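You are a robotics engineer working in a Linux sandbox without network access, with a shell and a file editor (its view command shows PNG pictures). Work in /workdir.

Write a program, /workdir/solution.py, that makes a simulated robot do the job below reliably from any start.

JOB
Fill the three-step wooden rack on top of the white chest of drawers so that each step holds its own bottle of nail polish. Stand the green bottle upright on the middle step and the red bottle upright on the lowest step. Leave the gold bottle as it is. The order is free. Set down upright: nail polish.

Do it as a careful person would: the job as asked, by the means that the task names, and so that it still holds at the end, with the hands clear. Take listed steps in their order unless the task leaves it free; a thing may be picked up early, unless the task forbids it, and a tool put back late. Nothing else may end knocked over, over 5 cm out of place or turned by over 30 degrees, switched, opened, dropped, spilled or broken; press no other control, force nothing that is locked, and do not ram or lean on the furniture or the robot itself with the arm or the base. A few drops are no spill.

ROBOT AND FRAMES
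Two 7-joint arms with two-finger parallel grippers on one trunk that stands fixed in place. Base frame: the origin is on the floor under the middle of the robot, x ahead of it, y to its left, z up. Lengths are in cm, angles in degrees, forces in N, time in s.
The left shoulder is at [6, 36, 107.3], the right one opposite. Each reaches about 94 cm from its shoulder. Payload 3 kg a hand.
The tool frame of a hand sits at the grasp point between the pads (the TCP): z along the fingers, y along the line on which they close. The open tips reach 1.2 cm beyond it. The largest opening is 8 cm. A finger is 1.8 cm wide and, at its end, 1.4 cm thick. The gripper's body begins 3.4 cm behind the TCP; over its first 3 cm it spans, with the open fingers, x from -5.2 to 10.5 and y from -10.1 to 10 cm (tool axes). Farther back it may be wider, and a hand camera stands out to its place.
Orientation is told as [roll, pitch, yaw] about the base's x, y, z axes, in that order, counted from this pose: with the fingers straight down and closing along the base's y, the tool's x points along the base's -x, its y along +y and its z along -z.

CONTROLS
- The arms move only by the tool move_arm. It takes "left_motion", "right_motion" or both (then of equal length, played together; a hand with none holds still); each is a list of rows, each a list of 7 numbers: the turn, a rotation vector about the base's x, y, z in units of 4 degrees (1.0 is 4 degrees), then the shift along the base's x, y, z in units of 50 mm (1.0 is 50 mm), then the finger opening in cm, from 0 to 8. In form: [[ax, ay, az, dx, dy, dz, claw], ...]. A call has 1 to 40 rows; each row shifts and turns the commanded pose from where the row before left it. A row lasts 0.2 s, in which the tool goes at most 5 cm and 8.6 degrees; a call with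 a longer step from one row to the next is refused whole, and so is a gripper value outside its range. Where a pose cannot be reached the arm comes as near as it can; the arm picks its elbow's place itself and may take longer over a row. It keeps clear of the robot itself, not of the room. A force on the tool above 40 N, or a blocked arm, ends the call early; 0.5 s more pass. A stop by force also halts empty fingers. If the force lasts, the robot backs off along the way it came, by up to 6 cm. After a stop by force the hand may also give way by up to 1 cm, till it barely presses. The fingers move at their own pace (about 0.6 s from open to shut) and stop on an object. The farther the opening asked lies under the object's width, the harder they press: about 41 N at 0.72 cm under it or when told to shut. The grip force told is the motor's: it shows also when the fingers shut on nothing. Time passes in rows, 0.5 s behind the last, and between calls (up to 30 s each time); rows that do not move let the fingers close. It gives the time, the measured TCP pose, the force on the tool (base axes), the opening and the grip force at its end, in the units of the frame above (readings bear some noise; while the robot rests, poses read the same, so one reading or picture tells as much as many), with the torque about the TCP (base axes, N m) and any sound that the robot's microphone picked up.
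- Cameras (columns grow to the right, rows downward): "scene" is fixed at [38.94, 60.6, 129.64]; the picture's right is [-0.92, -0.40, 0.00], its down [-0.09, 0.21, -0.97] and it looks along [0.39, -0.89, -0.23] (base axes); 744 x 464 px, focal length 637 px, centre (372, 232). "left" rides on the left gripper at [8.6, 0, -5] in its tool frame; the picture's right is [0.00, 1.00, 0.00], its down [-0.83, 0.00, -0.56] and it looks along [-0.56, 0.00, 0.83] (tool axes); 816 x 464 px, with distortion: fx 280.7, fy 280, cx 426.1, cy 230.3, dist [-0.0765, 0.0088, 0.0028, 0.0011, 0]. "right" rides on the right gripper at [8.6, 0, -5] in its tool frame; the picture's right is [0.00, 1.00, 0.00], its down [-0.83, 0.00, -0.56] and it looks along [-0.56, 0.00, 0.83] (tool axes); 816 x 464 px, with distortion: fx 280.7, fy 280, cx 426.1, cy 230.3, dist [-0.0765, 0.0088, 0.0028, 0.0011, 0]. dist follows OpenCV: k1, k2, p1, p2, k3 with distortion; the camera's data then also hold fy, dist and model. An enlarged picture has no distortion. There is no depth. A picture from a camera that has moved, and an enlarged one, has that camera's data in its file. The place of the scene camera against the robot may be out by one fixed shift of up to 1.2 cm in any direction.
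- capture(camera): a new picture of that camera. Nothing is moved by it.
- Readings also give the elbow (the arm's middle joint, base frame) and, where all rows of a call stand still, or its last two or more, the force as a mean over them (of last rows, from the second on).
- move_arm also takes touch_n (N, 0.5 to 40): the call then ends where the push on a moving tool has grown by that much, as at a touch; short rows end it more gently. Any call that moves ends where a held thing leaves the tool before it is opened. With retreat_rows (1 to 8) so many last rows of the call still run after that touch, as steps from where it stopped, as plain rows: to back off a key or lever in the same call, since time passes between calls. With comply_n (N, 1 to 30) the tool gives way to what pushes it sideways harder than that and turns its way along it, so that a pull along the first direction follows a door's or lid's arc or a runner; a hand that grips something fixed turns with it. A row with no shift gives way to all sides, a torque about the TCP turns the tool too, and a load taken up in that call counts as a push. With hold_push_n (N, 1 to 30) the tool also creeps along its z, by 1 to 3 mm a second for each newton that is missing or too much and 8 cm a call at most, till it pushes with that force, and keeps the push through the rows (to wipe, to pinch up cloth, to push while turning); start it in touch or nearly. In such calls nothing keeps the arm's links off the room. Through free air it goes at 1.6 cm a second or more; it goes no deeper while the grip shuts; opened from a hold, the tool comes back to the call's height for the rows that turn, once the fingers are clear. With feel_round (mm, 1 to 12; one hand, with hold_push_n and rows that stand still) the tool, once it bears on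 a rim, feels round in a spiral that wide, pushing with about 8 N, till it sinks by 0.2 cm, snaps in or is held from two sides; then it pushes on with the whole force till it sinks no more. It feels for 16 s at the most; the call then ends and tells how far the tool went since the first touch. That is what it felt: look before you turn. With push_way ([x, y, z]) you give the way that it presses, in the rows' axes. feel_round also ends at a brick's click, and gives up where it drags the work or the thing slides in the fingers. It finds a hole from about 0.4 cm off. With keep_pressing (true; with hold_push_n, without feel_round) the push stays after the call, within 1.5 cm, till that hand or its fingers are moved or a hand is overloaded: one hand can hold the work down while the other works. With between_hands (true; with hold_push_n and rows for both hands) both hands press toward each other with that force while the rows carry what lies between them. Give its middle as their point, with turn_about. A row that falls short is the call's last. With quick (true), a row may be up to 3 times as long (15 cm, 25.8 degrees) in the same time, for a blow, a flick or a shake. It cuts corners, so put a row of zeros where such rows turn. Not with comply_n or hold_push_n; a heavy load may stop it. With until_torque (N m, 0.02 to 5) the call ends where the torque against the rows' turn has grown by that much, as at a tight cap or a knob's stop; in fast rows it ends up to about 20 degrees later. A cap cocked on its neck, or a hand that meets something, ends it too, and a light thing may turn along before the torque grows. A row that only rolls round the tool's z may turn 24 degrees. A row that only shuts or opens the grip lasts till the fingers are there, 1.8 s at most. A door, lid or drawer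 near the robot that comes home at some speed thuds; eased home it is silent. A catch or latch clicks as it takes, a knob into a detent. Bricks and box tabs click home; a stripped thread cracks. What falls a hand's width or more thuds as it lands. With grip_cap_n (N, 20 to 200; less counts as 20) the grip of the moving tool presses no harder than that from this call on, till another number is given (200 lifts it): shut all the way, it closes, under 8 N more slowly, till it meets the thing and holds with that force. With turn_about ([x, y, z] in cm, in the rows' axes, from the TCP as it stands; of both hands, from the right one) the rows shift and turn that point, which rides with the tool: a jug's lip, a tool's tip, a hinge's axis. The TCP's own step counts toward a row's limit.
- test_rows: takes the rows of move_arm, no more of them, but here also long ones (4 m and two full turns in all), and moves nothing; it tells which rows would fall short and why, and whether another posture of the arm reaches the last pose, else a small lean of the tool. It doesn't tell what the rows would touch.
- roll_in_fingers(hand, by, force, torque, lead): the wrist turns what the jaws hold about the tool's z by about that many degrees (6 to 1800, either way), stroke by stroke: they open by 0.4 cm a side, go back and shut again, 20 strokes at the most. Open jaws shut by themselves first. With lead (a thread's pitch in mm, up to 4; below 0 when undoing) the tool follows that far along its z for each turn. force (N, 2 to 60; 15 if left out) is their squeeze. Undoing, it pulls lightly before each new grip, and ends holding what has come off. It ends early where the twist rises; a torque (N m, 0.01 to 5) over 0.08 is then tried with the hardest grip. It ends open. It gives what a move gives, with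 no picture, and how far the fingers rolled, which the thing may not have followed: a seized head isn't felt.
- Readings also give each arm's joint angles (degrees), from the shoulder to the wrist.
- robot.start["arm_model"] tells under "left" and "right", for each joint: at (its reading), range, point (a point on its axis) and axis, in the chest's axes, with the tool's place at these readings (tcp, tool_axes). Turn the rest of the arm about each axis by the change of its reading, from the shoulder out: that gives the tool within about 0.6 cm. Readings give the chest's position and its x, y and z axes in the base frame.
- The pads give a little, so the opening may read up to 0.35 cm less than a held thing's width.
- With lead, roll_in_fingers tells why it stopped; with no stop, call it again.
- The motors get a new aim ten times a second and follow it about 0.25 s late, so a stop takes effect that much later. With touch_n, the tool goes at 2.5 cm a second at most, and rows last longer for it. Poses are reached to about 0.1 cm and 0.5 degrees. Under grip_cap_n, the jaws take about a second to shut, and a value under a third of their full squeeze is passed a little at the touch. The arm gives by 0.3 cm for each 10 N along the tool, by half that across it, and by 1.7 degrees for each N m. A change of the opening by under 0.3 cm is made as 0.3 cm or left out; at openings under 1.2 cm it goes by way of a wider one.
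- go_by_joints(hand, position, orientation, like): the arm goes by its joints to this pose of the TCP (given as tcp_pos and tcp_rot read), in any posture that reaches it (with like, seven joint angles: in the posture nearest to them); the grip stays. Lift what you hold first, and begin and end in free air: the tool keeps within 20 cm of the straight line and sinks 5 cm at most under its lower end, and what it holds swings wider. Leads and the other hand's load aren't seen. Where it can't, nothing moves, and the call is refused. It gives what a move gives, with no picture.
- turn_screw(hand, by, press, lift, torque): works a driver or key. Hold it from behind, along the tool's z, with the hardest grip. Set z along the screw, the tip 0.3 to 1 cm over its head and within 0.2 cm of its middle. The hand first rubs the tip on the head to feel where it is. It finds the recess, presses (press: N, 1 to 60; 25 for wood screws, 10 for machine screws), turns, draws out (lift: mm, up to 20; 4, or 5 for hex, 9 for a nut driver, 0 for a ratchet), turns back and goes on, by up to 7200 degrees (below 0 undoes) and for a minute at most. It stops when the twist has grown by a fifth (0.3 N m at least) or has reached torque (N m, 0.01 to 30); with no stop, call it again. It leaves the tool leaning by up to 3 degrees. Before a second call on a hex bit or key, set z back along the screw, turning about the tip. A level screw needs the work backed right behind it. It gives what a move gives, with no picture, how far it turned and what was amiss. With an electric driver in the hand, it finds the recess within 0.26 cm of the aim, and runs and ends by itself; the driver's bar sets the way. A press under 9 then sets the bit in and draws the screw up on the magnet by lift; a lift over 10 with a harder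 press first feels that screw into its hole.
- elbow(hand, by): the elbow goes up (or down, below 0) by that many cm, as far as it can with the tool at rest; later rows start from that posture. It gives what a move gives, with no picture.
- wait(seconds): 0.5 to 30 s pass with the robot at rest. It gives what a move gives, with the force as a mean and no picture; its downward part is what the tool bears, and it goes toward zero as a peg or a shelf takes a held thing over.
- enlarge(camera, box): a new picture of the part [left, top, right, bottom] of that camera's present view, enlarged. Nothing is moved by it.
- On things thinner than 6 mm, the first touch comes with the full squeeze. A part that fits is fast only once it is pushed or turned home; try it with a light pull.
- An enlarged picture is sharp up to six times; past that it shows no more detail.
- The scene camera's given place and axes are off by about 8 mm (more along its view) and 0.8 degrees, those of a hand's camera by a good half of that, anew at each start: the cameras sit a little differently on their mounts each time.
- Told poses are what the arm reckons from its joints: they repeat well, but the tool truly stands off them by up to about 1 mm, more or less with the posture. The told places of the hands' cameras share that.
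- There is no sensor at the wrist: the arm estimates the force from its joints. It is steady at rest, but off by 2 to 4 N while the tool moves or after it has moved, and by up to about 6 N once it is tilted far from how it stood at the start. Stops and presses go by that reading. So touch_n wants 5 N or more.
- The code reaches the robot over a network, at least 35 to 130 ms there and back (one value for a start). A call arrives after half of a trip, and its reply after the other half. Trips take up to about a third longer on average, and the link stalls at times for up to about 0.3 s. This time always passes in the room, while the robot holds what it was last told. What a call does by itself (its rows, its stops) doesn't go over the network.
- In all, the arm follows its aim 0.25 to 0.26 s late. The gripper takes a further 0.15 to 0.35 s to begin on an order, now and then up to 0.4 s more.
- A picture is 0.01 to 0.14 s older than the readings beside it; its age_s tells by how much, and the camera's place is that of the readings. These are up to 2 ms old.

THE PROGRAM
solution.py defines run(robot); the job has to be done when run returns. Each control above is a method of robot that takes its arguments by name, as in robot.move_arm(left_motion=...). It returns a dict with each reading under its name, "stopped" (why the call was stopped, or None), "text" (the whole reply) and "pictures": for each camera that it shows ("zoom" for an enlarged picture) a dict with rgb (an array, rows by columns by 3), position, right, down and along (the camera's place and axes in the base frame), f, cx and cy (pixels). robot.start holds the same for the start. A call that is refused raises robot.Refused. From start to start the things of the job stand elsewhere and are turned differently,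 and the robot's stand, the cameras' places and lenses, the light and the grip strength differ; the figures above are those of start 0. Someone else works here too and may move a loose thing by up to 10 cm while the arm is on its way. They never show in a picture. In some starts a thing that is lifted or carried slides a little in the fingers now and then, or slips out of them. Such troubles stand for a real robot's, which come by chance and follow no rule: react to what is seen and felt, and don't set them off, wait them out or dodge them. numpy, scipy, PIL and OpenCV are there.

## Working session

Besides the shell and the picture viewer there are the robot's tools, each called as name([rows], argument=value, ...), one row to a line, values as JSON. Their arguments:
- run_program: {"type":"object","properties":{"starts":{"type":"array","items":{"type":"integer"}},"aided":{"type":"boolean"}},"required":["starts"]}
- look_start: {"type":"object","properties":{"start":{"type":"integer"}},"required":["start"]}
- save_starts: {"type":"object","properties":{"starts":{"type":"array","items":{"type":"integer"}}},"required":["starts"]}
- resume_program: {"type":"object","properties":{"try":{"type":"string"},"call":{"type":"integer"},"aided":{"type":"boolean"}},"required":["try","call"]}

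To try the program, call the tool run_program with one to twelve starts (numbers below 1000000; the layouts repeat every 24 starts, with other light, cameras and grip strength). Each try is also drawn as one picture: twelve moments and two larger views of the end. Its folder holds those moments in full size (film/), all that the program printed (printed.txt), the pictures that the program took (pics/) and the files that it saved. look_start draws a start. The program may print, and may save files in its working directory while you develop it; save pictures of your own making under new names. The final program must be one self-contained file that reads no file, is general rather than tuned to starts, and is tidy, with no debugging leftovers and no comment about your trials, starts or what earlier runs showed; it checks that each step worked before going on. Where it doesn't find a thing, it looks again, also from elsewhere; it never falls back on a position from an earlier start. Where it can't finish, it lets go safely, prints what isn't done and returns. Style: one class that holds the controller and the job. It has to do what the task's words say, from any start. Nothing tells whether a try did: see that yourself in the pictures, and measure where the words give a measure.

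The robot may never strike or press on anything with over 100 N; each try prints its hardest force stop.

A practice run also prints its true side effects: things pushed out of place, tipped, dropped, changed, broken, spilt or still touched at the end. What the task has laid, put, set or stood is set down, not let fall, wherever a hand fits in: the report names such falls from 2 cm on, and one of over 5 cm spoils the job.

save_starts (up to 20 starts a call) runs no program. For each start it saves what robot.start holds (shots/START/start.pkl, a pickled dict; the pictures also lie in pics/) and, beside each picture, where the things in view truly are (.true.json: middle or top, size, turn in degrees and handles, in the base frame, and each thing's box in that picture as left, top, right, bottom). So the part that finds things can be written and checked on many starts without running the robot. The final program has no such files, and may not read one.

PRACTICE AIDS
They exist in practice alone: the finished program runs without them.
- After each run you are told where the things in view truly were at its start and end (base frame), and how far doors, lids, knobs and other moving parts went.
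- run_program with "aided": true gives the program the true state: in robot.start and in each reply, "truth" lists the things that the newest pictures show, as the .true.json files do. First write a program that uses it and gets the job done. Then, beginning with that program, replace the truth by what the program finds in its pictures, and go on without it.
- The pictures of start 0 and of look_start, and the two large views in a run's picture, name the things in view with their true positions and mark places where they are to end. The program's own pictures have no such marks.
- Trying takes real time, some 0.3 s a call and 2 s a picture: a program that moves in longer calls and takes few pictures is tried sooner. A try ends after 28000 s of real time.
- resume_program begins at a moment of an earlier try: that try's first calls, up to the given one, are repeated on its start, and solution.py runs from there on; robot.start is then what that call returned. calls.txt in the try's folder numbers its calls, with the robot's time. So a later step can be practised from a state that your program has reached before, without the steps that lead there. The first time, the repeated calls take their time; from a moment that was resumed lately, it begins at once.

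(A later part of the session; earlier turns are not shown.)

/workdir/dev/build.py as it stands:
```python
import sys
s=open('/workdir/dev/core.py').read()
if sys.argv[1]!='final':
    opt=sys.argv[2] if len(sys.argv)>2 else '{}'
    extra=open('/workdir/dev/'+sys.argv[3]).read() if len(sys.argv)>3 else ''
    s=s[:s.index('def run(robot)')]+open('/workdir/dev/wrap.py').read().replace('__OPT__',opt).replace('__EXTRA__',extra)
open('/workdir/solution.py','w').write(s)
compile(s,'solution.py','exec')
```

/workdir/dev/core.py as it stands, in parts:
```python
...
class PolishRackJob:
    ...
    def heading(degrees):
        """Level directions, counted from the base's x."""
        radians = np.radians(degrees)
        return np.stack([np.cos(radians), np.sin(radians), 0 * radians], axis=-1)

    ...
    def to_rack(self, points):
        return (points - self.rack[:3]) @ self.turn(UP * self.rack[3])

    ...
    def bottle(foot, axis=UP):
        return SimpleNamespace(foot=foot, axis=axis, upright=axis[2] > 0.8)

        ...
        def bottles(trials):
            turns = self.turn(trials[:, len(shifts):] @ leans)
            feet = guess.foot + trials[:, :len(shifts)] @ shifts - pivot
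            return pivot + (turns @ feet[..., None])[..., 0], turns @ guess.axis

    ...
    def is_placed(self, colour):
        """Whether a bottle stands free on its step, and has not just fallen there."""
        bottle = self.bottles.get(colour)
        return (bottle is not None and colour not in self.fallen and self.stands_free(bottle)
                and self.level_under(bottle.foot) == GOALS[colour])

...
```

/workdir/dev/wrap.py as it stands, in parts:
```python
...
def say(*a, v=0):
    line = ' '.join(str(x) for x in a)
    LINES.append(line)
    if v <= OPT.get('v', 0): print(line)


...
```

```bash
cd /workdir/dev; sed -n 80,200p wrap.py; cat x_drop.py; cat x_left.py; cat rep.py
```

```text
        return b

    def climb(s, score, *a, **k):
        import sys
        best = super().climb(score, *a, **k); f = sys._getframe(1); tag = f.f_code.co_name
        if tag in ('fit_pads', 'fit_camera_aim'): say('  m', tag, f"{score(best[None], 0.04 if tag == 'fit_pads' else 0.2)[0]:.2f}", v=3)
        return best

    def fit_rack(s, view, rack, spread):
        r = super().fit_rack(view, rack, spread)
        if spread[0] < 0.5: say('  m', 'confirm' if spread[3] == 0.5 else 'rack', f"{r[1] / (s.in_view(view, s.placed(s.rack_outline(view, r[0]), r[0][None])[0]).mean() if spread[3] == 0.5 else 1):.2f}", v=3)
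        return r

    def see_slip(s, before):
        f = super().see_slip(before); say('  m', 'slip', f'{f.match:.2f}', v=3); return f

    def see_between_fingers(s, guess):
        f = super().see_between_fingers(guess); say('  m', 'between', f'{f.match:.2f}', v=3); say('  m', 'betweenmiss', f'{-s.miss(f.bottle, guess):.2f}', v=3); return f

    def refit_resting(s, views, colour, guess):
        import sys
        f = super().refit_resting(views, colour, guess)
        if sys._getframe(1).f_code.co_name == 'reach_for': say('  m', 'reach', f'{f.match:.2f}', v=3)
        return f

    def plain_bottle(s, candidates):
        b = super().plain_bottle(candidates)
        if b: say('  m', 'plain', f'{max(f.match for f in candidates):.2f}', v=3)
        else: say('  unplain', [(s.to_rack(f.bottle.foot).round(1), round(f.match, 2)) for f in candidates][:4])
        return b

    def plan(s):
        p = super().plan()
        if p: say('plan', s.colour, p.hand, 'rank', p.rank, 'from', s.to_rack(p.pick.bottle.foot).round(1), '' if p.pick.bottle.upright else f'LYING {p.pick.bottle.axis}', 'to', s.to_rack(p.place.bottle.foot).round(1), '' if p.place.bottle.upright else 'LAY', f'cost {p.cost:.1f}')
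        return p

    def reach_for(s, plan):
        b = super().reach_for(plan)
        say('  reach', b and s.true_err(b), s.reading[s.hand + '_joint angles'], v=1 if b else 0)
        return b

    def grasp(s, grip, bottle):
        r = super().grasp(grip, bottle)
        say('  grasp', r, s.width(), s.true_err(s.held_at(s.held, s.pose())) + ' seen ' + s.true_err(s.held_at(s.held.seen, s.pose())) if r else '', v=1 if r else 0)
        return r

    def check_grip(s):
        old = s.held_at(s.held, s.pose())
        r = super().check_grip()
        if s.held:
            b = s.held_at(s.held, s.pose())
            say('  check', f'#{s.robot.n}', r, 'w', s.width(), s.to_rack(b.foot).round(1), 'd', b.foot - old.foot, s.true_err(b), v=2 if r else 0)
        else: say('  LOST at', f'#{s.robot.n}', s.to_rack(old.foot).round(1))
        return r

    def calibrate(s):
        super().calibrate(); say('cal', s.hand, s.arms[s.hand].calibrated, s.rack_err())

    def nearest_place(s):
        p = super().nearest_place(); say('  nearest', p and s.to_rack(p.bottle.foot).round(1)); return p

    def confirm_rack(s):
        r = super().confirm_rack(); say('  confirm', r, s.rack_err(), v=1 if r else 0); return r

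    def lower(s):
        r = super().lower(); say('  lower', r, f'gap {s.foot_gap():.2f}', s.to_rack(s.held_at(s.held, s.pose()).foot), s.reading[s.hand + '_joint angles'], v=1 if r else 0); return r

    def move(s, pose, step=3.0, **o):
        r = super().move(pose, step, **o)
        if not r and o.get('touch_n', 99) > 8: say('  MOVE failed', f'#{s.robot.n}', s.pose()[0] - pose[0], s.reading['stopped'], s.reading[s.hand + '_joint angles'])
        return r

    def swing_to(s, hand, pose):
        r = super().swing_to(hand, pose)
        if not r: say('  SWING failed', hand, pose[0])
        return r

__EXTRA__

def run(robot):
    P = Proxy(robot); J = Dev(P); P.job = J; t = time.process_time()
    try: J.run()
    finally:
        say(f"calls {P.n} time {J.reading['time']:.0f} cpu {time.process_time() - t:.0f} elbow {P.ey:.0f}")
        open('lines.txt', 'w').write('\n'.join(LINES) + '\n')
        pickle.dump((dict(robot.start), P.log), open('log.pkl', 'wb'))
    dropped = set()
    def carry(s, place):
        import os
        rng = np.random.default_rng(int.from_bytes(os.urandom(4), 'little'))
        if s.colour in s.dropped or s.level_under(place.bottle.foot) == CHEST or s.colour not in OPT.get('drop', GOALS): return super().carry(place)
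        s.dropped.add(s.colour)
        x, z = (rng.uniform(-3.6, -2.2), 6.0) if s.colour == 'green' else (rng.uniform(-8.4, -7.3), 2.5)
        for p, R in s.way(s.hand, s.held, s.pose(), place):
            f = s.to_rack(s.held_at(s.held, (p, R)).foot)
            if f[0] > x and f[2] > z - 0.2:
                s.move((p + (x - f[0]) * X, R), 1.5); break
            s.move((p, R), 1.5)
        say('DROP', s.colour, s.to_rack(s.held_at(s.held, s.pose()).foot))
        s.set_fingers(2.6); s.play(np.zeros((3, 6))); s.set_fingers(0.0)
        s.check_grip()
        return False
    def plan_for(s, purpose):
        for r in range(30): s.setbacks['right', r] = 20 if s.colour == OPT.get('left', 'green') else 0
        for r in range(30): s.setbacks['left', r] = 0 if s.colour == OPT.get('left', 'green') else 20
        return super().plan_for(purpose)
import sys,glob,re
for d in sorted(glob.glob(f'/workdir/runs/{sys.argv[1]}*')):
    print('==',d.split('/')[-1])
    try: ls=open(d+'/lines.txt').read().splitlines()
    except Exception as e: print(e); continue
    for l in ls:
        if len(sys.argv)>2 and not l.startswith('  m ') or not(re.match(r'  m |survey|  (check #\d+|grasp|confirm|lower) True|  reach err',l)): print(re.sub(r'(?<=\S) +',' ',l)[:170])
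M={}
for d in sorted(glob.glob(f'/workdir/runs/{sys.argv[1]}*')):
    for l in open(d+'/lines.txt'):
        if l.startswith('  m '): _,k,v=l.split(); M.setdefault(k,[]).append((float(v),d.split('start')[-1]))
for k,v in M.items(): print(k,'median',sorted(v)[len(v)//2][0],'least',sorted(v)[:4])
```

```bash
cd /workdir/dev; cp core.py core_v3.py; python3 build.py dev "{'v':-1,'most':12}"; ls /workdir/runs | tail -3
```

```text
015_start80
015_start82
015_start98
```

run_program(starts=[24,32,35,58], aided=true)

```text
start 24: the program ran to its end; ended at 123 s after 99 calls; force stops 0; side effects: none; picture: runs/016_start24/film.png
truly, at the start (base frame, cm): nail polish bottle middle [72.5, -20.0, 94.3], turned -90.0 degrees; polish rack middle step top [92.7, -10.0, 96.7], turned -90.0 degrees; nail polish bottle middle [72.5, 0.0, 94.3], turned -90.0 degrees; polish rack front step top [87.7, -10.0, 93.2], turned -90.0 degrees; polish brush cap middle [72.5, -20.0, 95.8], turned -90.0 degrees; polish brush cap middle [72.5, 0.0, 95.8], turned -90.0 degrees
truly, at the end (base frame, cm): nail polish bottle middle [92.8, -17.9, 99.0], turned -91.0 degrees; polish rack middle step top [92.7, -10.0, 96.7], turned -90.0 degrees; nail polish bottle middle [87.8, -7.9, 95.5], turned -105.0 degrees; polish rack front step top [87.7, -10.0, 93.2], turned -90.0 degrees; polish brush cap middle [87.8, -7.9, 97.0], turned -105.0 degrees; polish brush cap middle [92.8, -17.9, 100.5], turned -91.0 degrees; polish brush cap middle [97.7, 0.0, 104.0], turned -90.0 degrees; polish rack middle [92.5, -10.0, 96.4], turned -90.0 degrees; nail polish bottle middle [97.7, 0.0, 102.5], turned -90.0 degrees; top craft chest drawer middle [74.1, -10.0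, 79.7], slid to 0.0 (shut 0.0, open 34.3)
truly, parts that move: top craft chest drawer slides from 0 (shut) to 343 (open) mm: 0 at the start, 0 to 0 on the way, 0 at the end; second craft chest drawer slides from 0 (shut) to 343 (open) mm: 0 at the start, 0 to 0 on the way, 0 at the end; mixer cup slides from 0 (shut) to 3 (open) mm: -0 at the start, -0 to -0 on the way, -0 at the end
The green bottle stands on the middle step.
The red bottle stands on the lowest step.

start 32: the program ran to its end; ended at 82 s after 72 calls; force stops 0; side effects: none; picture: runs/016_start32/film.png
truly, at the start (base frame, cm): nail polish bottle middle [75.2, -15.0, 94.3], turned -90.0 degrees; polish rack middle step top [95.4, -5.0, 96.7], turned -90.0 degrees; nail polish bottle middle [75.2, 5.0, 94.3], turned -90.0 degrees; polish rack front step top [90.4, -5.0, 93.2], turned -90.0 degrees; remover bottle cap middle [75.0, 34.0, 88.8], turned -102.0 degrees; polish brush cap middle [75.2, 5.0, 95.8], turned -90.0 degrees; polish brush cap middle [75.2, -15.0, 95.8], turned -90.0 degrees; remover bottle middle [75.0, 34.0, 82.6], turned -102.0 degrees
truly, at the end (base frame, cm): nail polish bottle middle [95.5, -15.0, 99.0], turned -89.0 degrees; polish rack middle step top [95.4, -5.0, 96.7], turned -90.0 degrees; nail polish bottle middle [90.6, -4.8, 95.5], turned -105.0 degrees; polish rack front step top [90.4, -5.0, 93.2], turned -90.0 degrees; polish brush cap middle [90.6, -4.8, 97.0], turned -105.0 degrees; polish brush cap middle [95.5, -15.0, 100.5], turned -89.0 degrees; polish brush cap middle [100.4, 5.0, 104.0], turned -90.0 degrees; polish rack middle [95.2, -5.0, 96.4], turned -90.0 degrees; nail polish bottle middle [100.4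, 5.0, 102.5], turned -90.0 degrees; top craft chest drawer middle [74.1, -5.0, 79.7], slid to 0.0 (shut 0.0, open 34.3)
truly, parts that move: top craft chest drawer slides from 0 (shut) to 343 (open) mm: 0 at the start, 0 to 0 on the way, 0 at the end; second craft chest drawer slides from 0 (shut) to 343 (open) mm: 0 at the start, 0 to 0 on the way, 0 at the end; mixer cup slides from 0 (shut) to 3 (open) mm: -0 at the start, -0 to -0 on the way, -0 at the end
The green bottle stands on the middle step.
The red bottle stands on the lowest step.

start 35: the program ran to its end; ended at 86 s after 72 calls; force stops 0; side effects: none; picture: runs/016_start35/film.png
truly, at the start (base frame, cm): nail polish bottle middle [72.0, -20.0, 94.3], turned -90.0 degrees; polish rack middle step top [92.2, -10.0, 96.7], turned -90.0 degrees; nail polish bottle middle [72.0, 0.0, 94.3], turned -90.0 degrees; polish rack front step top [87.2, -10.0, 93.2], turned -90.0 degrees; polish brush cap middle [72.0, -20.0, 95.8], turned -90.0 degrees; polish brush cap middle [72.0, 0.0, 95.8], turned -90.0 degrees
truly, at the end (base frame, cm): nail polish bottle middle [92.2, -15.7, 99.0], turned -90.0 degrees; polish rack middle step top [92.2, -10.0, 96.7], turned -90.0 degrees; nail polish bottle middle [87.4, -6.8, 95.5], turned -105.0 degrees; polish rack front step top [87.2, -10.0, 93.2], turned -90.0 degrees; polish brush cap middle [87.4, -6.8, 97.0], turned -105.0 degrees; polish brush cap middle [92.2, -15.7, 100.5], turned -90.0 degrees; polish brush cap middle [97.2, 0.0, 104.0], turned -90.0 degrees; polish rack middle [92.0, -10.0, 96.4], turned -90.0 degrees; nail polish bottle middle [97.2, 0.0, 102.5], turned -90.0 degrees; top craft chest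 drawer middle [79.1, -10.0, 79.7], slid to 0.0 (shut 0.0, open 34.3)
truly, parts that move: top craft chest drawer slides from 0 (shut) to 343 (open) mm: 0 at the start, 0 to 0 on the way, 0 at the end; second craft chest drawer slides from 0 (shut) to 343 (open) mm: 0 at the start, 0 to 0 on the way, 0 at the end; mixer cup slides from 0 (shut) to 3 (open) mm: -0 at the start, -0 to -0 on the way, -0 at the end
The green bottle stands on the middle step.
The red bottle stands on the lowest step.

start 58: the program ran to its end; ended at 85 s after 70 calls; force stops 0; side effects: none; picture: runs/016_start58/film.png
truly, at the start (base frame, cm): nail polish bottle middle [72.7, -25.0, 94.3], turned -90.0 degrees; polish rack middle step top [92.9, -15.0, 96.7], turned -90.0 degrees; nail polish bottle middle [72.7, -5.0, 94.3], turned -90.0 degrees; polish rack front step top [87.9, -15.0, 93.2], turned -90.0 degrees; polish brush cap middle [72.7, -25.0, 95.8], turned -90.0 degrees; polish brush cap middle [72.7, -5.0, 95.8], turned -90.0 degrees; remover bottle cap middle [75.0, 24.0, 88.8], turned -102.0 degrees; polish brush cap middle [97.9, -5.0, 104.0], turned -90.0 degrees
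truly, at the end (base frame, cm): nail polish bottle middle [93.0, -19.0, 99.0], turned -85.0 degrees; polish rack middle step top [92.9, -15.0, 96.7], turned -90.0 degrees; nail polish bottle middle [88.0, -11.1, 95.5], turned -100.0 degrees; polish rack front step top [87.9, -15.0, 93.2], turned -90.0 degrees; polish brush cap middle [88.0, -11.1, 97.0], turned -100.0 degrees; polish brush cap middle [93.0, -19.0, 100.5], turned -85.0 degrees; polish brush cap middle [97.9, -5.0, 104.0], turned -90.0 degrees; polish rack middle [92.7, -15.0, 96.4], turned -90.0 degrees; nail polish bottle middle [97.9, -5.0, 102.5], turned -90.0 degrees; top craft chest drawer middle [74.1, -15.0, 79.7], slid to 0.0 (shut 0.0, open 34.3)
truly, parts that move: top craft chest drawer slides from 0 (shut) to 343 (open) mm: 0 at the start, 0 to 0 on the way, 0 at the end; second craft chest drawer slides from 0 (shut) to 343 (open) mm: 0 at the start, 0 to 0 on the way, 0 at the end; mixer cup slides from 0 (shut) to 3 (open) mm: -0 at the start, -0 to -0 on the way, -0 at the end
The green bottle stands on the middle step.
The red bottle stands on the lowest step.
```

View /workdir/runs/016_start24/film.png

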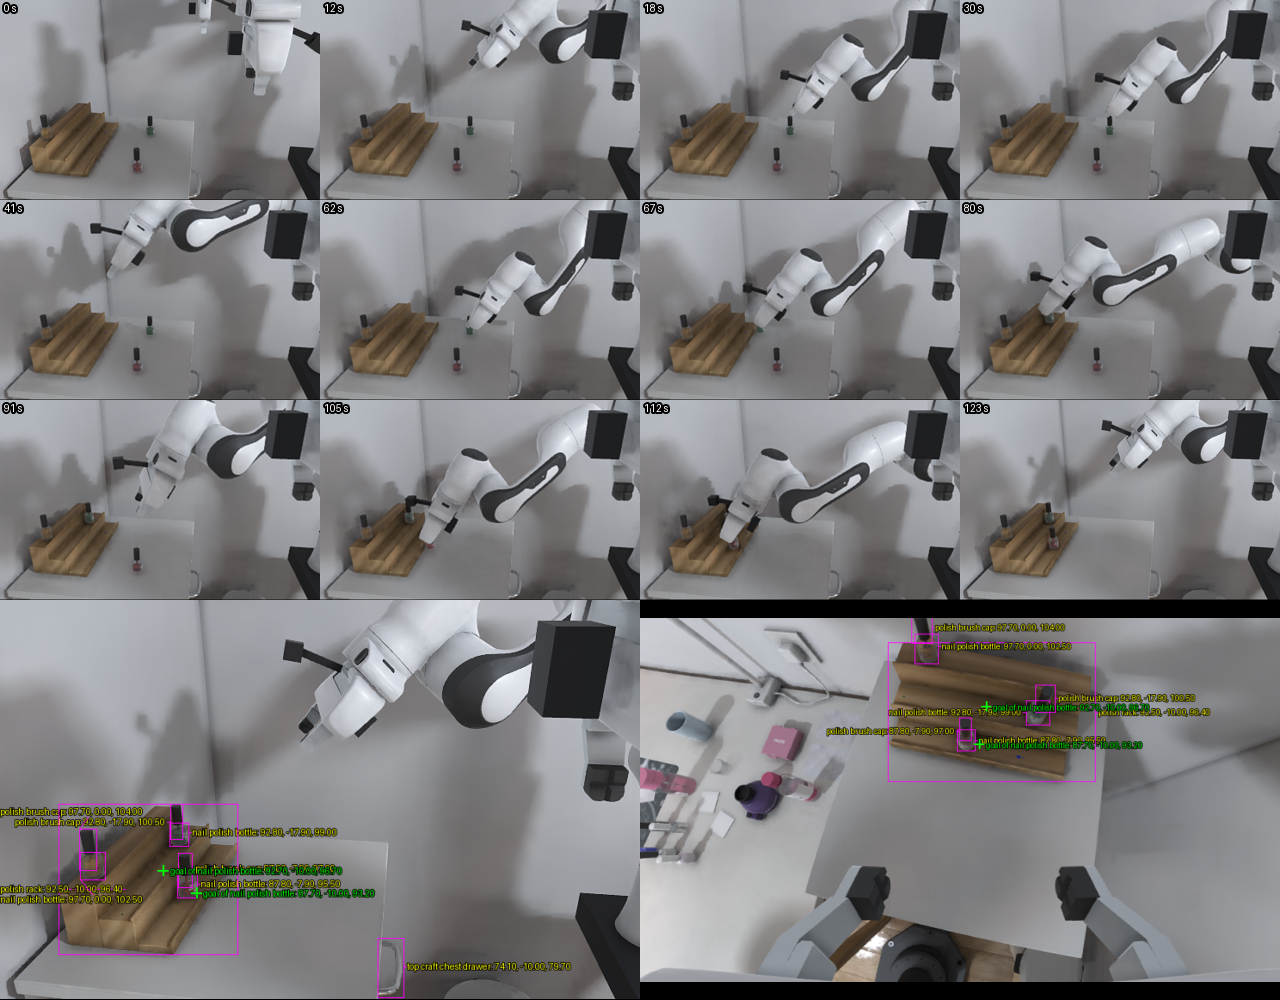

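```bash
cd /workdir/dev; python3 rep.py 016
```

```text
== 016_start24
cal right True [ 0.05 0.07 -0.07 -0.08]
plan green right rank 1 from [-20.1 -10.1 0. ] to [ 0.2 -8. 4.7] cost 3.7
  check #20 False w 1.51 [-20.2 -10.1 -0. ] d [-0.13 -0.01 -1.35] err [-0.13 0.07 -0.13] tilt 0/0
  nearest [-20.2 -10.1 0. ]
  check #22 False w 1.46 [-20.1 -10.2 -0.3] d [ 0.1 -0.02 -1.62] err [-0.18 -0.07 -0.41] tilt 0/1
  nearest [-20.1 -10.2 0. ]
STOP move_arm stopped in row 2 (right hand): the held thing left the tool; the comma
  MOVE failed #23 [-0.03 -0.05 -0.03] stopped in row 2 (right hand): the held thing left the tool; the commanded pose is now the measured one [22.6, 16.8, -12.0, 119.4, -
  LOST at #23 [-20.1 -10.2 1.3]
  tri green 6 7 [-20. -10.2 0. ] [0. 0. 1.] err [-0.02 0.07 -0.02] tilt 0/0
  tri red 6 9 [-20.2 10. 0. ] [0. 0. 1.] err [-0.05 0.15 -0.02] tilt 0/0
plan green right rank 1 from [-20. -10.2 0. ] to [ 0.2 -8. 4.7] cost 3.7
plan red right rank 0 from [-20.2 10. 0. ] to [-4.8 2. 1.2] cost 2.6
calls 99 time 120 cpu 38 elbow 36
== 016_start32
cal right True [ 0.11 0.02 -0.05 -0.05]
plan green right rank 4 from [-20.1 -10.1 0. ] to [ 0.2 -10. 4.7] cost 9.8
plan red right rank 3 from [-20.2 10. 0. ] to [-4.8 -0. 1.2] cost 4.3
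calls 72 time 80 cpu 21 elbow 36
== 016_start35
cal right True [ 0.04 0.06 -0.06 -0.07]
plan green right rank 1 from [-20.1 -10.1 0. ] to [ 0.2 -6. 4.7] cost 3.3
plan red right rank 0 from [-20.2 10. 0. ] to [-4.8 3. 1.2] cost 2.6
calls 72 time 82 cpu 23 elbow 36
== 016_start58
cal right True [ 0.05 0.04 -0. 0.09]
plan green right rank 1 from [-20.1 -10.1 0. ] to [ 0.2 -4. 4.7] cost 3.2
plan red right rank 0 from [-20.2 10. 0. ] to [-4.8 4. 1.2] cost 2.5
calls 70 time 83 cpu 21 elbow 36
rack median 0.54 least [(0.51, '32'), (0.51, '32'), (0.52, '35'), (0.52, '58')]
fit_pads median 0.56 least [(0.51, '35'), (0.55, '24'), (0.56, '32'), (0.56, '58')]
fit_camera_aim median 1.26 least [(1.23, '32'), (1.25, '58'), (1.26, '24'), (1.29, '35')]
plain median 0.58 least [(0.32, '32'), (0.32, '32'), (0.35, '24'), (0.35, '35')]
reach median 0.67 least [(0.53, '32'), (0.54, '32'), (0.55, '32'), (0.62, '24')]
between median 0.67 least [(0.52, '32'), (0.63, '24'), (0.63, '24'), (0.63, '32')]
betweenmiss median -0.16 least [(-0.59, '32'), (-0.26, '58'), (-0.23, '32'), (-0.21, '32')]
slip median 0.66 least [(0.49, '32'), (0.51, '32'), (0.51, '32'), (0.51, '32')]
confirm median 0.65 least [(0.57, '32'), (0.58, '32'), (0.62, '35'), (0.64, '35')]
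```

```bash
cd /workdir/dev; cat > x_move.py <<'EOF'
    fooled = set()
    def plan(s):
        import os
        rng = np.random.default_rng(int.from_bytes(os.urandom(4), 'little'))
        for c, b in s.bottles.items():
            if c not in s.fooled and not s.is_placed(c):
                s.fooled.add(c)
                d = s.heading(rng.uniform(-100, 100) + (90 if c == 'green' else -90)) * rng.uniform(2, 8)
                s.bottles[c] = s.bottle(b.foot + d); say('FOOL', c, d)
                break
        p = super().plan()
        if p: say('plan', s.colour, p.hand, 'rank', p.rank, 'from', s.to_rack(p.pick.bottle.foot).round(1), 'to', s.to_rack(p.place.bottle.foot).round(1), f'cost {p.cost:.1f}')
        return p

    blind = 3
    def find_rack(s, view):
        s.blind -= 1
        if s.blind >= 0: return False
        r = super().find_rack(view); say('find_rack', r, s.rack); return r
EOF
python3 build.py dev "{'v':-1,'most':12}" x_move.py
```

```text
(no output)
```

run_program(starts=[28,30,56], aided=true)

```text
start 28: the program ran to its end; ended at 184 s after 151 calls; force stops 0; side effects: none; picture: runs/017_start28/film.png
truly, at the start (base frame, cm): nail polish bottle middle [64.4, -20.0, 94.3], turned -90.0 degrees; polish rack middle step top [84.6, -10.0, 96.7], turned -90.0 degrees; nail polish bottle middle [64.4, 0.0, 94.3], turned -90.0 degrees; polish rack front step top [79.6, -10.0, 93.2], turned -90.0 degrees; polish brush cap middle [64.4, 0.0, 95.8], turned -90.0 degrees; polish brush cap middle [64.4, -20.0, 95.8], turned -90.0 degrees; remover bottle cap middle [75.0, 29.0, 88.8], turned -102.0 degrees; polish brush cap middle [89.6, 0.0, 104.0], turned -90.0 degrees
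truly, at the end (base frame, cm): nail polish bottle middle [84.8, -12.6, 99.0], turned -90.0 degrees; polish rack middle step top [84.6, -10.0, 96.7], turned -90.0 degrees; nail polish bottle middle [79.9, -4.9, 95.5], turned -102.0 degrees; polish rack front step top [79.6, -10.0, 93.2], turned -90.0 degrees; polish brush cap middle [79.9, -4.9, 97.0], turned -102.0 degrees; polish brush cap middle [84.8, -12.6, 100.5], turned -90.0 degrees; polish brush cap middle [89.6, 0.0, 104.0], turned -90.0 degrees; polish rack middle [84.4, -10.0, 96.4], turned -90.0 degrees; nail polish bottle middle [89.6, 0.0, 102.5], turned -90.0 degrees; top craft chest drawer middle [74.1, -10.0, 79.7], slid to 0.0 (shut 0.0, open 34.3)
truly, parts that move: top craft chest drawer slides from 0 (shut) to 343 (open) mm: 0 at the start, 0 to 0 on the way, 0 at the end; second craft chest drawer slides from 0 (shut) to 343 (open) mm: 0 at the start, 0 to 0 on the way, 0 at the end; mixer cup slides from 0 (shut) to 3 (open) mm: -0 at the start, -0 to -0 on the way, -0 at the end
The green bottle stands on the middle step.
The red bottle stands on the lowest step.

start 30: the program ran to its end; ended at 109 s after 88 calls; force stops 0; side effects: none; picture: runs/017_start30/film.png
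truly, at the start (base frame, cm): nail polish bottle middle [64.6, -25.0, 94.3], turned -90.0 degrees; polish rack middle step top [84.8, -15.0, 96.7], turned -90.0 degrees; nail polish bottle middle [64.6, -5.0, 94.3], turned -90.0 degrees; polish rack front step top [79.8, -15.0, 93.2], turned -90.0 degrees; polish brush cap middle [64.6, -5.0, 95.8], turned -90.0 degrees; polish brush cap middle [64.6, -25.0, 95.8], turned -90.0 degrees; remover bottle cap middle [75.0, 24.0, 88.8], turned -102.0 degrees; polish brush cap middle [89.8, -5.0, 104.0], turned -90.0 degrees; nail polish bottle middle [89.8, -5.0, 102.5], turned -90.0 degrees
truly, at the end (base frame, cm): nail polish bottle middle [85.0, -17.0, 99.0], turned -86.0 degrees; polish rack middle step top [84.8, -15.0, 96.7], turned -90.0 degrees; nail polish bottle middle [80.0, -10.0, 95.5], turned -105.0 degrees; polish rack front step top [79.8, -15.0, 93.2], turned -90.0 degrees; polish brush cap middle [80.0, -10.0, 97.0], turned -105.0 degrees; polish brush cap middle [85.0, -17.0, 100.5], turned -86.0 degrees; polish brush cap middle [89.8, -5.0, 104.0], turned -90.0 degrees; polish rack middle [84.6, -15.0, 96.4], turned -90.0 degrees; nail polish bottle middle [89.8, -5.0, 102.5], turned -90.0 degrees; top craft chest drawer middle [74.1, -15.0, 79.7], slid to 0.0 (shut 0.0, open 34.3)
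truly, parts that move: top craft chest drawer slides from 0 (shut) to 343 (open) mm: 0 at the start, 0 to 0 on the way, 0 at the end; second craft chest drawer slides from 0 (shut) to 343 (open) mm: 0 at the start, 0 to 0 on the way, 0 at the end
The green bottle stands on the middle step.
The red bottle stands on the lowest step.

start 56: the program ran to its end; ended at 106 s after 88 calls; force stops 0; side effects: none; picture: runs/017_start56/film.png
truly, at the start (base frame, cm): nail polish bottle middle [75.2, -15.0, 94.3], turned -90.0 degrees; polish rack middle step top [95.4, -5.0, 96.7], turned -90.0 degrees; nail polish bottle middle [75.2, 5.0, 94.3], turned -90.0 degrees; polish rack front step top [90.4, -5.0, 93.2], turned -90.0 degrees; polish brush cap middle [75.2, 5.0, 95.8], turned -90.0 degrees; polish brush cap middle [75.2, -15.0, 95.8], turned -90.0 degrees; remover bottle cap middle [75.0, 34.0, 88.8], turned -102.0 degrees; remover bottle middle [75.0, 34.0, 82.6], turned -102.0 degrees
truly, at the end (base frame, cm): nail polish bottle middle [95.6, -15.9, 99.0], turned -89.0 degrees; polish rack middle step top [95.4, -5.0, 96.7], turned -90.0 degrees; nail polish bottle middle [90.4, -5.9, 95.5], turned -105.0 degrees; polish rack front step top [90.4, -5.0, 93.2], turned -90.0 degrees; polish brush cap middle [90.4, -5.9, 97.0], turned -105.0 degrees; polish brush cap middle [95.6, -15.9, 100.5], turned -89.0 degrees; polish brush cap middle [100.4, 5.0, 104.0], turned -90.0 degrees; polish rack middle [95.2, -5.0, 96.4], turned -90.0 degrees; nail polish bottle middle [100.4, 5.0, 102.5], turned -90.0 degrees; top craft chest drawer middle [74.1, -5.0, 79.7], slid to 0.0 (shut 0.0, open 34.3)
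truly, parts that move: top craft chest drawer slides from 0 (shut) to 343 (open) mm: 0 at the start, 0 to 0 on the way, 0 at the end; second craft chest drawer slides from 0 (shut) to 343 (open) mm: 0 at the start, 0 to 0 on the way, 0 at the end; mixer cup slides from 0 (shut) to 3 (open) mm: -0 at the start, -0 to -0 on the way, -0 at the end
The green bottle stands on the middle step.
The red bottle stands on the lowest step.
```

```bash
cd /workdir/dev; python3 rep.py 017
```

```text
== 017_start28
find_rack True [ 84.41 -10.09 91.13 -0.43]
find_rack True [ 84.36 -10.16 91.21 -0.34]
cal right True [ 0.08 -0.02 -0.16 -0.19]
FOOL green [6.22 4.25 0. ]
plan green right rank 0 from [-13.9 -5.9 0. ] to [ 0.2 -3. 4.7] cost 1.7
  reach None [26.0, 5.4, -8.0, 115.2, -11.0, 30.5, -158.9]
find_rack True [84.55 -9.92 91.84 -0.24]
  tri green 6 4 [-20.1 -10.2 0. ] [0. 0. 1.] err [-0.01 -0.03 -0.11] tilt 0/0
  tri red 6 9 [-20.2 9.9 0. ] [0. 0. 1.] err [-0.02 0.11 -0.11] tilt 0/0
FOOL red [ 1.44 -7.77 -0. ]
plan green right rank 0 from [-20.1 -10.2 0. ] to [ 0.2 -3. 4.7] cost 2.4
  check #40 False w 1.55 [-14.5 -5.5 -0.3] d [-0.94 -0.02 -1.59] err [-0.55 -0.08 -0.49] tilt 0/2
  nearest [-14.5 -5.5 0. ]
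find_rack True [84.53 -9.92 91.84 -0.25]
plan green right rank 0 from [-13.7 -5.5 0. ] to [ 0.2 -3. 4.7] cost 1.6
  check #61 False w 1.52 [-14.2 -5.6 0.1] d [-0.35 -0. -1.29] err [-0.19 -0.14 -0.05] tilt 0/2
  nearest [-14.2 -5.6 0. ]
find_rack True [84.55 -9.9 91.84 -0.22]
plan green right rank 0 from [-13.8 -5.5 0. ] to [ 0.2 -3. 4.7] cost 1.6
find_rack True [84.53 -9.91 91.84 -0.26]
plan red right rank 0 from [-20.2 10. 0. ] to [-4.8 5. 1.2] cost 2.9
  check #112 False w 1.64 [-20.5 9.6 -0.1] d [-0.29 -0.09 -1.35] err [-0.31 -0.17 -0.3 ] tilt 0/1
  nearest [-20.5 9.6 0. ]
find_rack True [84.58 -9.94 91.84 -0.27]
plan red right rank 0 from [-20.2 10.1 0. ] to [-4.8 5. 1.2] cost 2.9
find_rack True [84.59 -9.91 91.84 -0.3 ]
calls 151 time 181 cpu 58 elbow 39
== 017_start30
find_rack True [ 84.86 -14.19 92.39 0.24]
find_rack True [ 84.9 -14.32 92.49 0.1 ]
cal right True [ 0.09 0.03 0.1 -0.13]
FOOL green [-3.71 0.05 0. ]
plan green right rank 0 from [-23.6 -10.1 0. ] to [ 0.2 -2. 4.7] cost 2.3
  reach None [39.2, -15.4, -25.9, 135.9, -29.7, 32.0, -140.5]
find_rack True [ 84.76 -14.95 92.1 -0.25]
  tri green 6 4 [-20.1 -10.2 0. ] [0. 0. 1.] err [-0.01 -0.04 0.15] tilt 0/0
  tri red 6 9 [-20.2 9.9 0. ] [0. 0. 1.] err [0.05 0.03 0.15] tilt 0/0
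FOOL red [ 3.75 -5.84 -0. ]
plan green right rank 0 from [-20.1 -10.2 0. ] to [ 0.2 -2. 4.7] cost 2.3
find_rack True [ 84.76 -15.03 92.1 -0.33]
plan red right rank 0 from [-20.2 10. 0. ] to [-4.8 5. 1.2] cost 2.8
find_rack True [ 84.78 -14.96 92.1 -0.25]
calls 88 time 106 cpu 41 elbow 40
== 017_start56
find_rack True [95.83 -4.4 91.46 -0.11]
find_rack True [95.48 -4.55 91.75 -0.18]
cal right True [ 0.14 0.09 0.04 -0.23]
FOOL green [-2.14 -0.06 0. ]
plan green right rank 4 from [-22.2 -10.2 0. ] to [ 0.2 -11. 4.7] cost 10.0
  reach None [49.9, 9.0, -37.5, 122.5, -33.3, -2.0, -140.9]
find_rack True [95.47 -4.9 92.04 -0.24]
  tri green 6 6 [-20.2 -10.1 0. ] [0. 0. 1.] err [0.05 0.06 0.09] tilt 0/0
  tri red 6 9 [-20.2 9.9 0. ] [0. 0. 1.] err [0.11 0.13 0.09] tilt 0/0
FOOL red [-3.18 -3.43 -0. ]
plan green right rank 4 from [-20.2 -10.1 0. ] to [ 0.2 -11. 4.7] cost 10.2
find_rack True [95.49 -4.89 92.04 -0.25]
plan red right rank 3 from [-20.2 9.9 0. ] to [-4.8 -1. 1.2] cost 4.4
find_rack True [95.47 -4.85 92.04 -0.24]
calls 88 time 104 cpu 34 elbow 39
rack median 0.57 least [(0.53, '56'), (0.53, '56'), (0.53, '56'), (0.53, '56')]
fit_pads median 0.55 least [(0.53, '30'), (0.55, '28'), (0.56, '56')]
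fit_camera_aim median 1.26 least [(1.24, '56'), (1.26, '30'), (1.29, '28')]
plain median 0.61 least [(0.32, '56'), (0.32, '56'), (0.37, '28'), (0.37, '30')]
reach median 0.71 least [(0.0, '28'), (0.01, '30'), (0.57, '56'), (0.57, '56')]
between median 0.67 least [(0.54, '56'), (0.63, '56'), (0.64, '28'), (0.64, '28')]
betweenmiss median -0.18 least [(-0.57, '56'), (-0.27, '28'), (-0.27, '28'), (-0.24, '30')]
slip median 0.64 least [(0.48, '28'), (0.49, '28'), (0.5, '28'), (0.5, '56')]
confirm median 0.67 least [(0.55, '56'), (0.59, '56'), (0.6, '28'), (0.67, '30')]
```

```bash
cd /workdir/dev; python3 build.py dev "{'v':-1,'most':20}" x_drop.py
```

```text
(no output)
```

run_program(starts=[48,50,57,83], aided=true)

```text
start 48: the program ran to its end; ended at 237 s after 180 calls; force stops 0; side effects: none; picture: runs/018_start48/film.png
truly, at the start (base frame, cm): nail polish bottle middle [72.5, -20.0, 94.3], turned -90.0 degrees; polish rack middle step top [92.7, -10.0, 96.7], turned -90.0 degrees; nail polish bottle middle [72.5, 0.0, 94.3], turned -90.0 degrees; polish rack front step top [87.7, -10.0, 93.2], turned -90.0 degrees; polish brush cap middle [72.5, -20.0, 95.8], turned -90.0 degrees; polish brush cap middle [72.5, 0.0, 95.8], turned -90.0 degrees
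truly, at the end (base frame, cm): nail polish bottle middle [96.3, -16.6, 99.0], turned -86.0 degrees; polish rack middle step top [95.5, -9.9, 96.7], turned -83.0 degrees; nail polish bottle middle [90.6, -9.4, 95.5], turned 155.0 degrees; polish rack front step top [90.6, -10.4, 93.2], turned -83.0 degrees; polish brush cap middle [90.6, -9.4, 97.0], turned 155.0 degrees; polish brush cap middle [96.3, -16.6, 100.5], turned -86.0 degrees; polish brush cap middle [99.1, 0.5, 104.0], turned -83.0 degrees; polish rack middle [95.3, -9.9, 96.4], turned -83.0 degrees; nail polish bottle middle [99.1, 0.5, 102.5], turned -83.0 degrees; top craft chest drawer middle [74.1, -10.0, 79.7], slid to 0.0 (shut 0.0, open 34.3)
truly, parts that move: top craft chest drawer slides from 0 (shut) to 343 (open) mm: 0 at the start, 0 to 0 on the way, 0 at the end; second craft chest drawer slides from 0 (shut) to 343 (open) mm: 0 at the start, 0 to 0 on the way, 0 at the end; mixer cup slides from 0 (shut) to 3 (open) mm: -0 at the start, -0 to -0 on the way, -0 at the end
The green bottle stands on the middle step.
The red bottle stands on the lowest step.

start 50: the program ran to its end; ended at 359 s after 240 calls; force stops 0; side effects: none; picture: runs/018_start50/film.png
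truly, at the start (base frame, cm): nail polish bottle middle [65.4, -20.0, 94.3], turned -90.0 degrees; polish rack middle step top [85.6, -10.0, 96.7], turned -90.0 degrees; nail polish bottle middle [65.4, 0.0, 94.3], turned -90.0 degrees; polish rack front step top [80.6, -10.0, 93.2], turned -90.0 degrees; polish brush cap middle [65.4, 0.0, 95.8], turned -90.0 degrees; polish brush cap middle [65.4, -20.0, 95.8], turned -90.0 degrees; remover bottle cap middle [75.0, 29.0, 88.8], turned -102.0 degrees; polish brush cap middle [90.6, 0.0, 104.0], turned -90.0 degrees; nail polish bottle middle [90.6, 0.0, 102.5], turned -90.0 degrees; remover bottle middle [75.0, 29.0, 82.6], turned -102.0 degrees
truly, at the end (base frame, cm): nail polish bottle middle [85.8, -12.9, 99.0], turned 99.0 degrees; polish rack middle step top [85.6, -10.0, 96.7], turned -90.0 degrees; nail polish bottle middle [80.8, -5.0, 95.5], turned 105.0 degrees; polish rack front step top [80.6, -10.0, 93.2], turned -90.0 degrees; polish brush cap middle [80.8, -5.0, 97.0], turned 105.0 degrees; polish brush cap middle [85.8, -12.9, 100.5], turned 99.0 degrees; polish brush cap middle [90.6, 0.0, 104.0], turned -90.0 degrees; polish rack middle [85.4, -10.0, 96.4], turned -90.0 degrees; nail polish bottle middle [90.6, 0.0, 102.5], turned -90.0 degrees; top craft chest drawer middle [74.1, -10.0, 79.7], slid to 0.0 (shut 0.0, open 34.3)
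truly, parts that move: top craft chest drawer slides from 0 (shut) to 343 (open) mm: 0 at the start, 0 to 0 on the way, 0 at the end; second craft chest drawer slides from 0 (shut) to 343 (open) mm: 0 at the start, 0 to 0 on the way, 0 at the end
The green bottle stands on the middle step.
The red bottle stands on the lowest step.

start 57: the program ran to its end; ended at 217 s after 154 calls; force stops 0; side effects: none; picture: runs/018_start57/film.png
truly, at the start (base frame, cm): nail polish bottle middle [66.2, -15.0, 94.3], turned -90.0 degrees; polish rack middle step top [86.4, -5.0, 96.7], turned -90.0 degrees; nail polish bottle middle [66.2, 5.0, 94.3], turned -90.0 degrees; polish rack front step top [81.4, -5.0, 93.2], turned -90.0 degrees; polish brush cap middle [66.2, -15.0, 95.8], turned -90.0 degrees; polish brush cap middle [66.2, 5.0, 95.8], turned -90.0 degrees; polish rack middle [86.2, -5.0, 96.4], turned -90.0 degrees
truly, at the end (base frame, cm): nail polish bottle middle [86.5, -7.8, 99.0], turned -94.0 degrees; polish rack middle step top [86.4, -5.0, 96.7], turned -90.0 degrees; nail polish bottle middle [81.5, 0.1, 95.5], turned -23.0 degrees; polish rack front step top [81.4, -5.0, 93.2], turned -90.0 degrees; polish brush cap middle [81.5, 0.1, 97.0], turned -23.0 degrees; polish brush cap middle [86.5, -7.8, 100.5], turned -94.0 degrees; polish brush cap middle [91.4, 5.0, 104.0], turned -90.0 degrees; polish rack middle [86.2, -5.0, 96.4], turned -90.0 degrees; nail polish bottle middle [91.4, 5.0, 102.5], turned -90.0 degrees; top craft chest drawer middle [74.1, -5.0, 79.7], slid to 0.0 (shut 0.0, open 34.3)
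truly, parts that move: top craft chest drawer slides from 0 (shut) to 343 (open) mm: 0 at the start, 0 to 0 on the way, 0 at the end; second craft chest drawer slides from 0 (shut) to 343 (open) mm: 0 at the start, 0 to 0 on the way, 0 at the end; mixer cup slides from 0 (shut) to 3 (open) mm: -0 at the start, -0 to -0 on the way, -0 at the end
The green bottle stands on the middle step.
The red bottle stands on the lowest step.

start 83: the program ran to its end; ended at 336 s after 230 calls; force stops 0; side effects: none; picture: runs/018_start83/film.png
truly, at the start (base frame, cm): nail polish bottle middle [72.0, -20.0, 94.3], turned -90.0 degrees; polish rack middle step top [92.2, -10.0, 96.7], turned -90.0 degrees; nail polish bottle middle [72.0, 0.0, 94.3], turned -90.0 degrees; polish rack front step top [87.2, -10.0, 93.2], turned -90.0 degrees; polish brush cap middle [72.0, 0.0, 95.8], turned -90.0 degrees; polish brush cap middle [72.0, -20.0, 95.8], turned -90.0 degrees; remover bottle cap middle [80.0, 29.0, 88.8], turned -102.0 degrees
truly, at the end (base frame, cm): nail polish bottle middle [96.5, -16.0, 99.0], turned 104.0 degrees; polish rack middle step top [95.5, -10.2, 96.7], turned -81.0 degrees; nail polish bottle middle [90.1, -8.1, 95.5], turned -93.0 degrees; polish rack front step top [90.5, -11.0, 93.2], turned -81.0 degrees; polish brush cap middle [90.1, -8.1, 97.0], turned -93.0 degrees; polish brush cap middle [96.5, -16.0, 100.5], turned 104.0 degrees; polish brush cap middle [98.5, 0.3, 104.0], turned -80.0 degrees; polish rack middle [95.3, -10.2, 96.4], turned -81.0 degrees; nail polish bottle middle [98.5, 0.3, 102.5], turned -80.0 degrees; top craft chest drawer middle [79.1, -10.0, 79.7], slid to 0.0 (shut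 0.0, open 34.3)
truly, parts that move: top craft chest drawer slides from 0 (shut) to 343 (open) mm: 0 at the start, 0 to 0 on the way, 0 at the end; second craft chest drawer slides from 0 (shut) to 343 (open) mm: 0 at the start, 0 to 0 on the way, 0 at the end; mixer cup slides from 0 (shut) to 3 (open) mm: -0 at the start, -0 to -0 on the way, -0 at the end
The green bottle stands on the middle step.
The red bottle stands on the lowest step.
```

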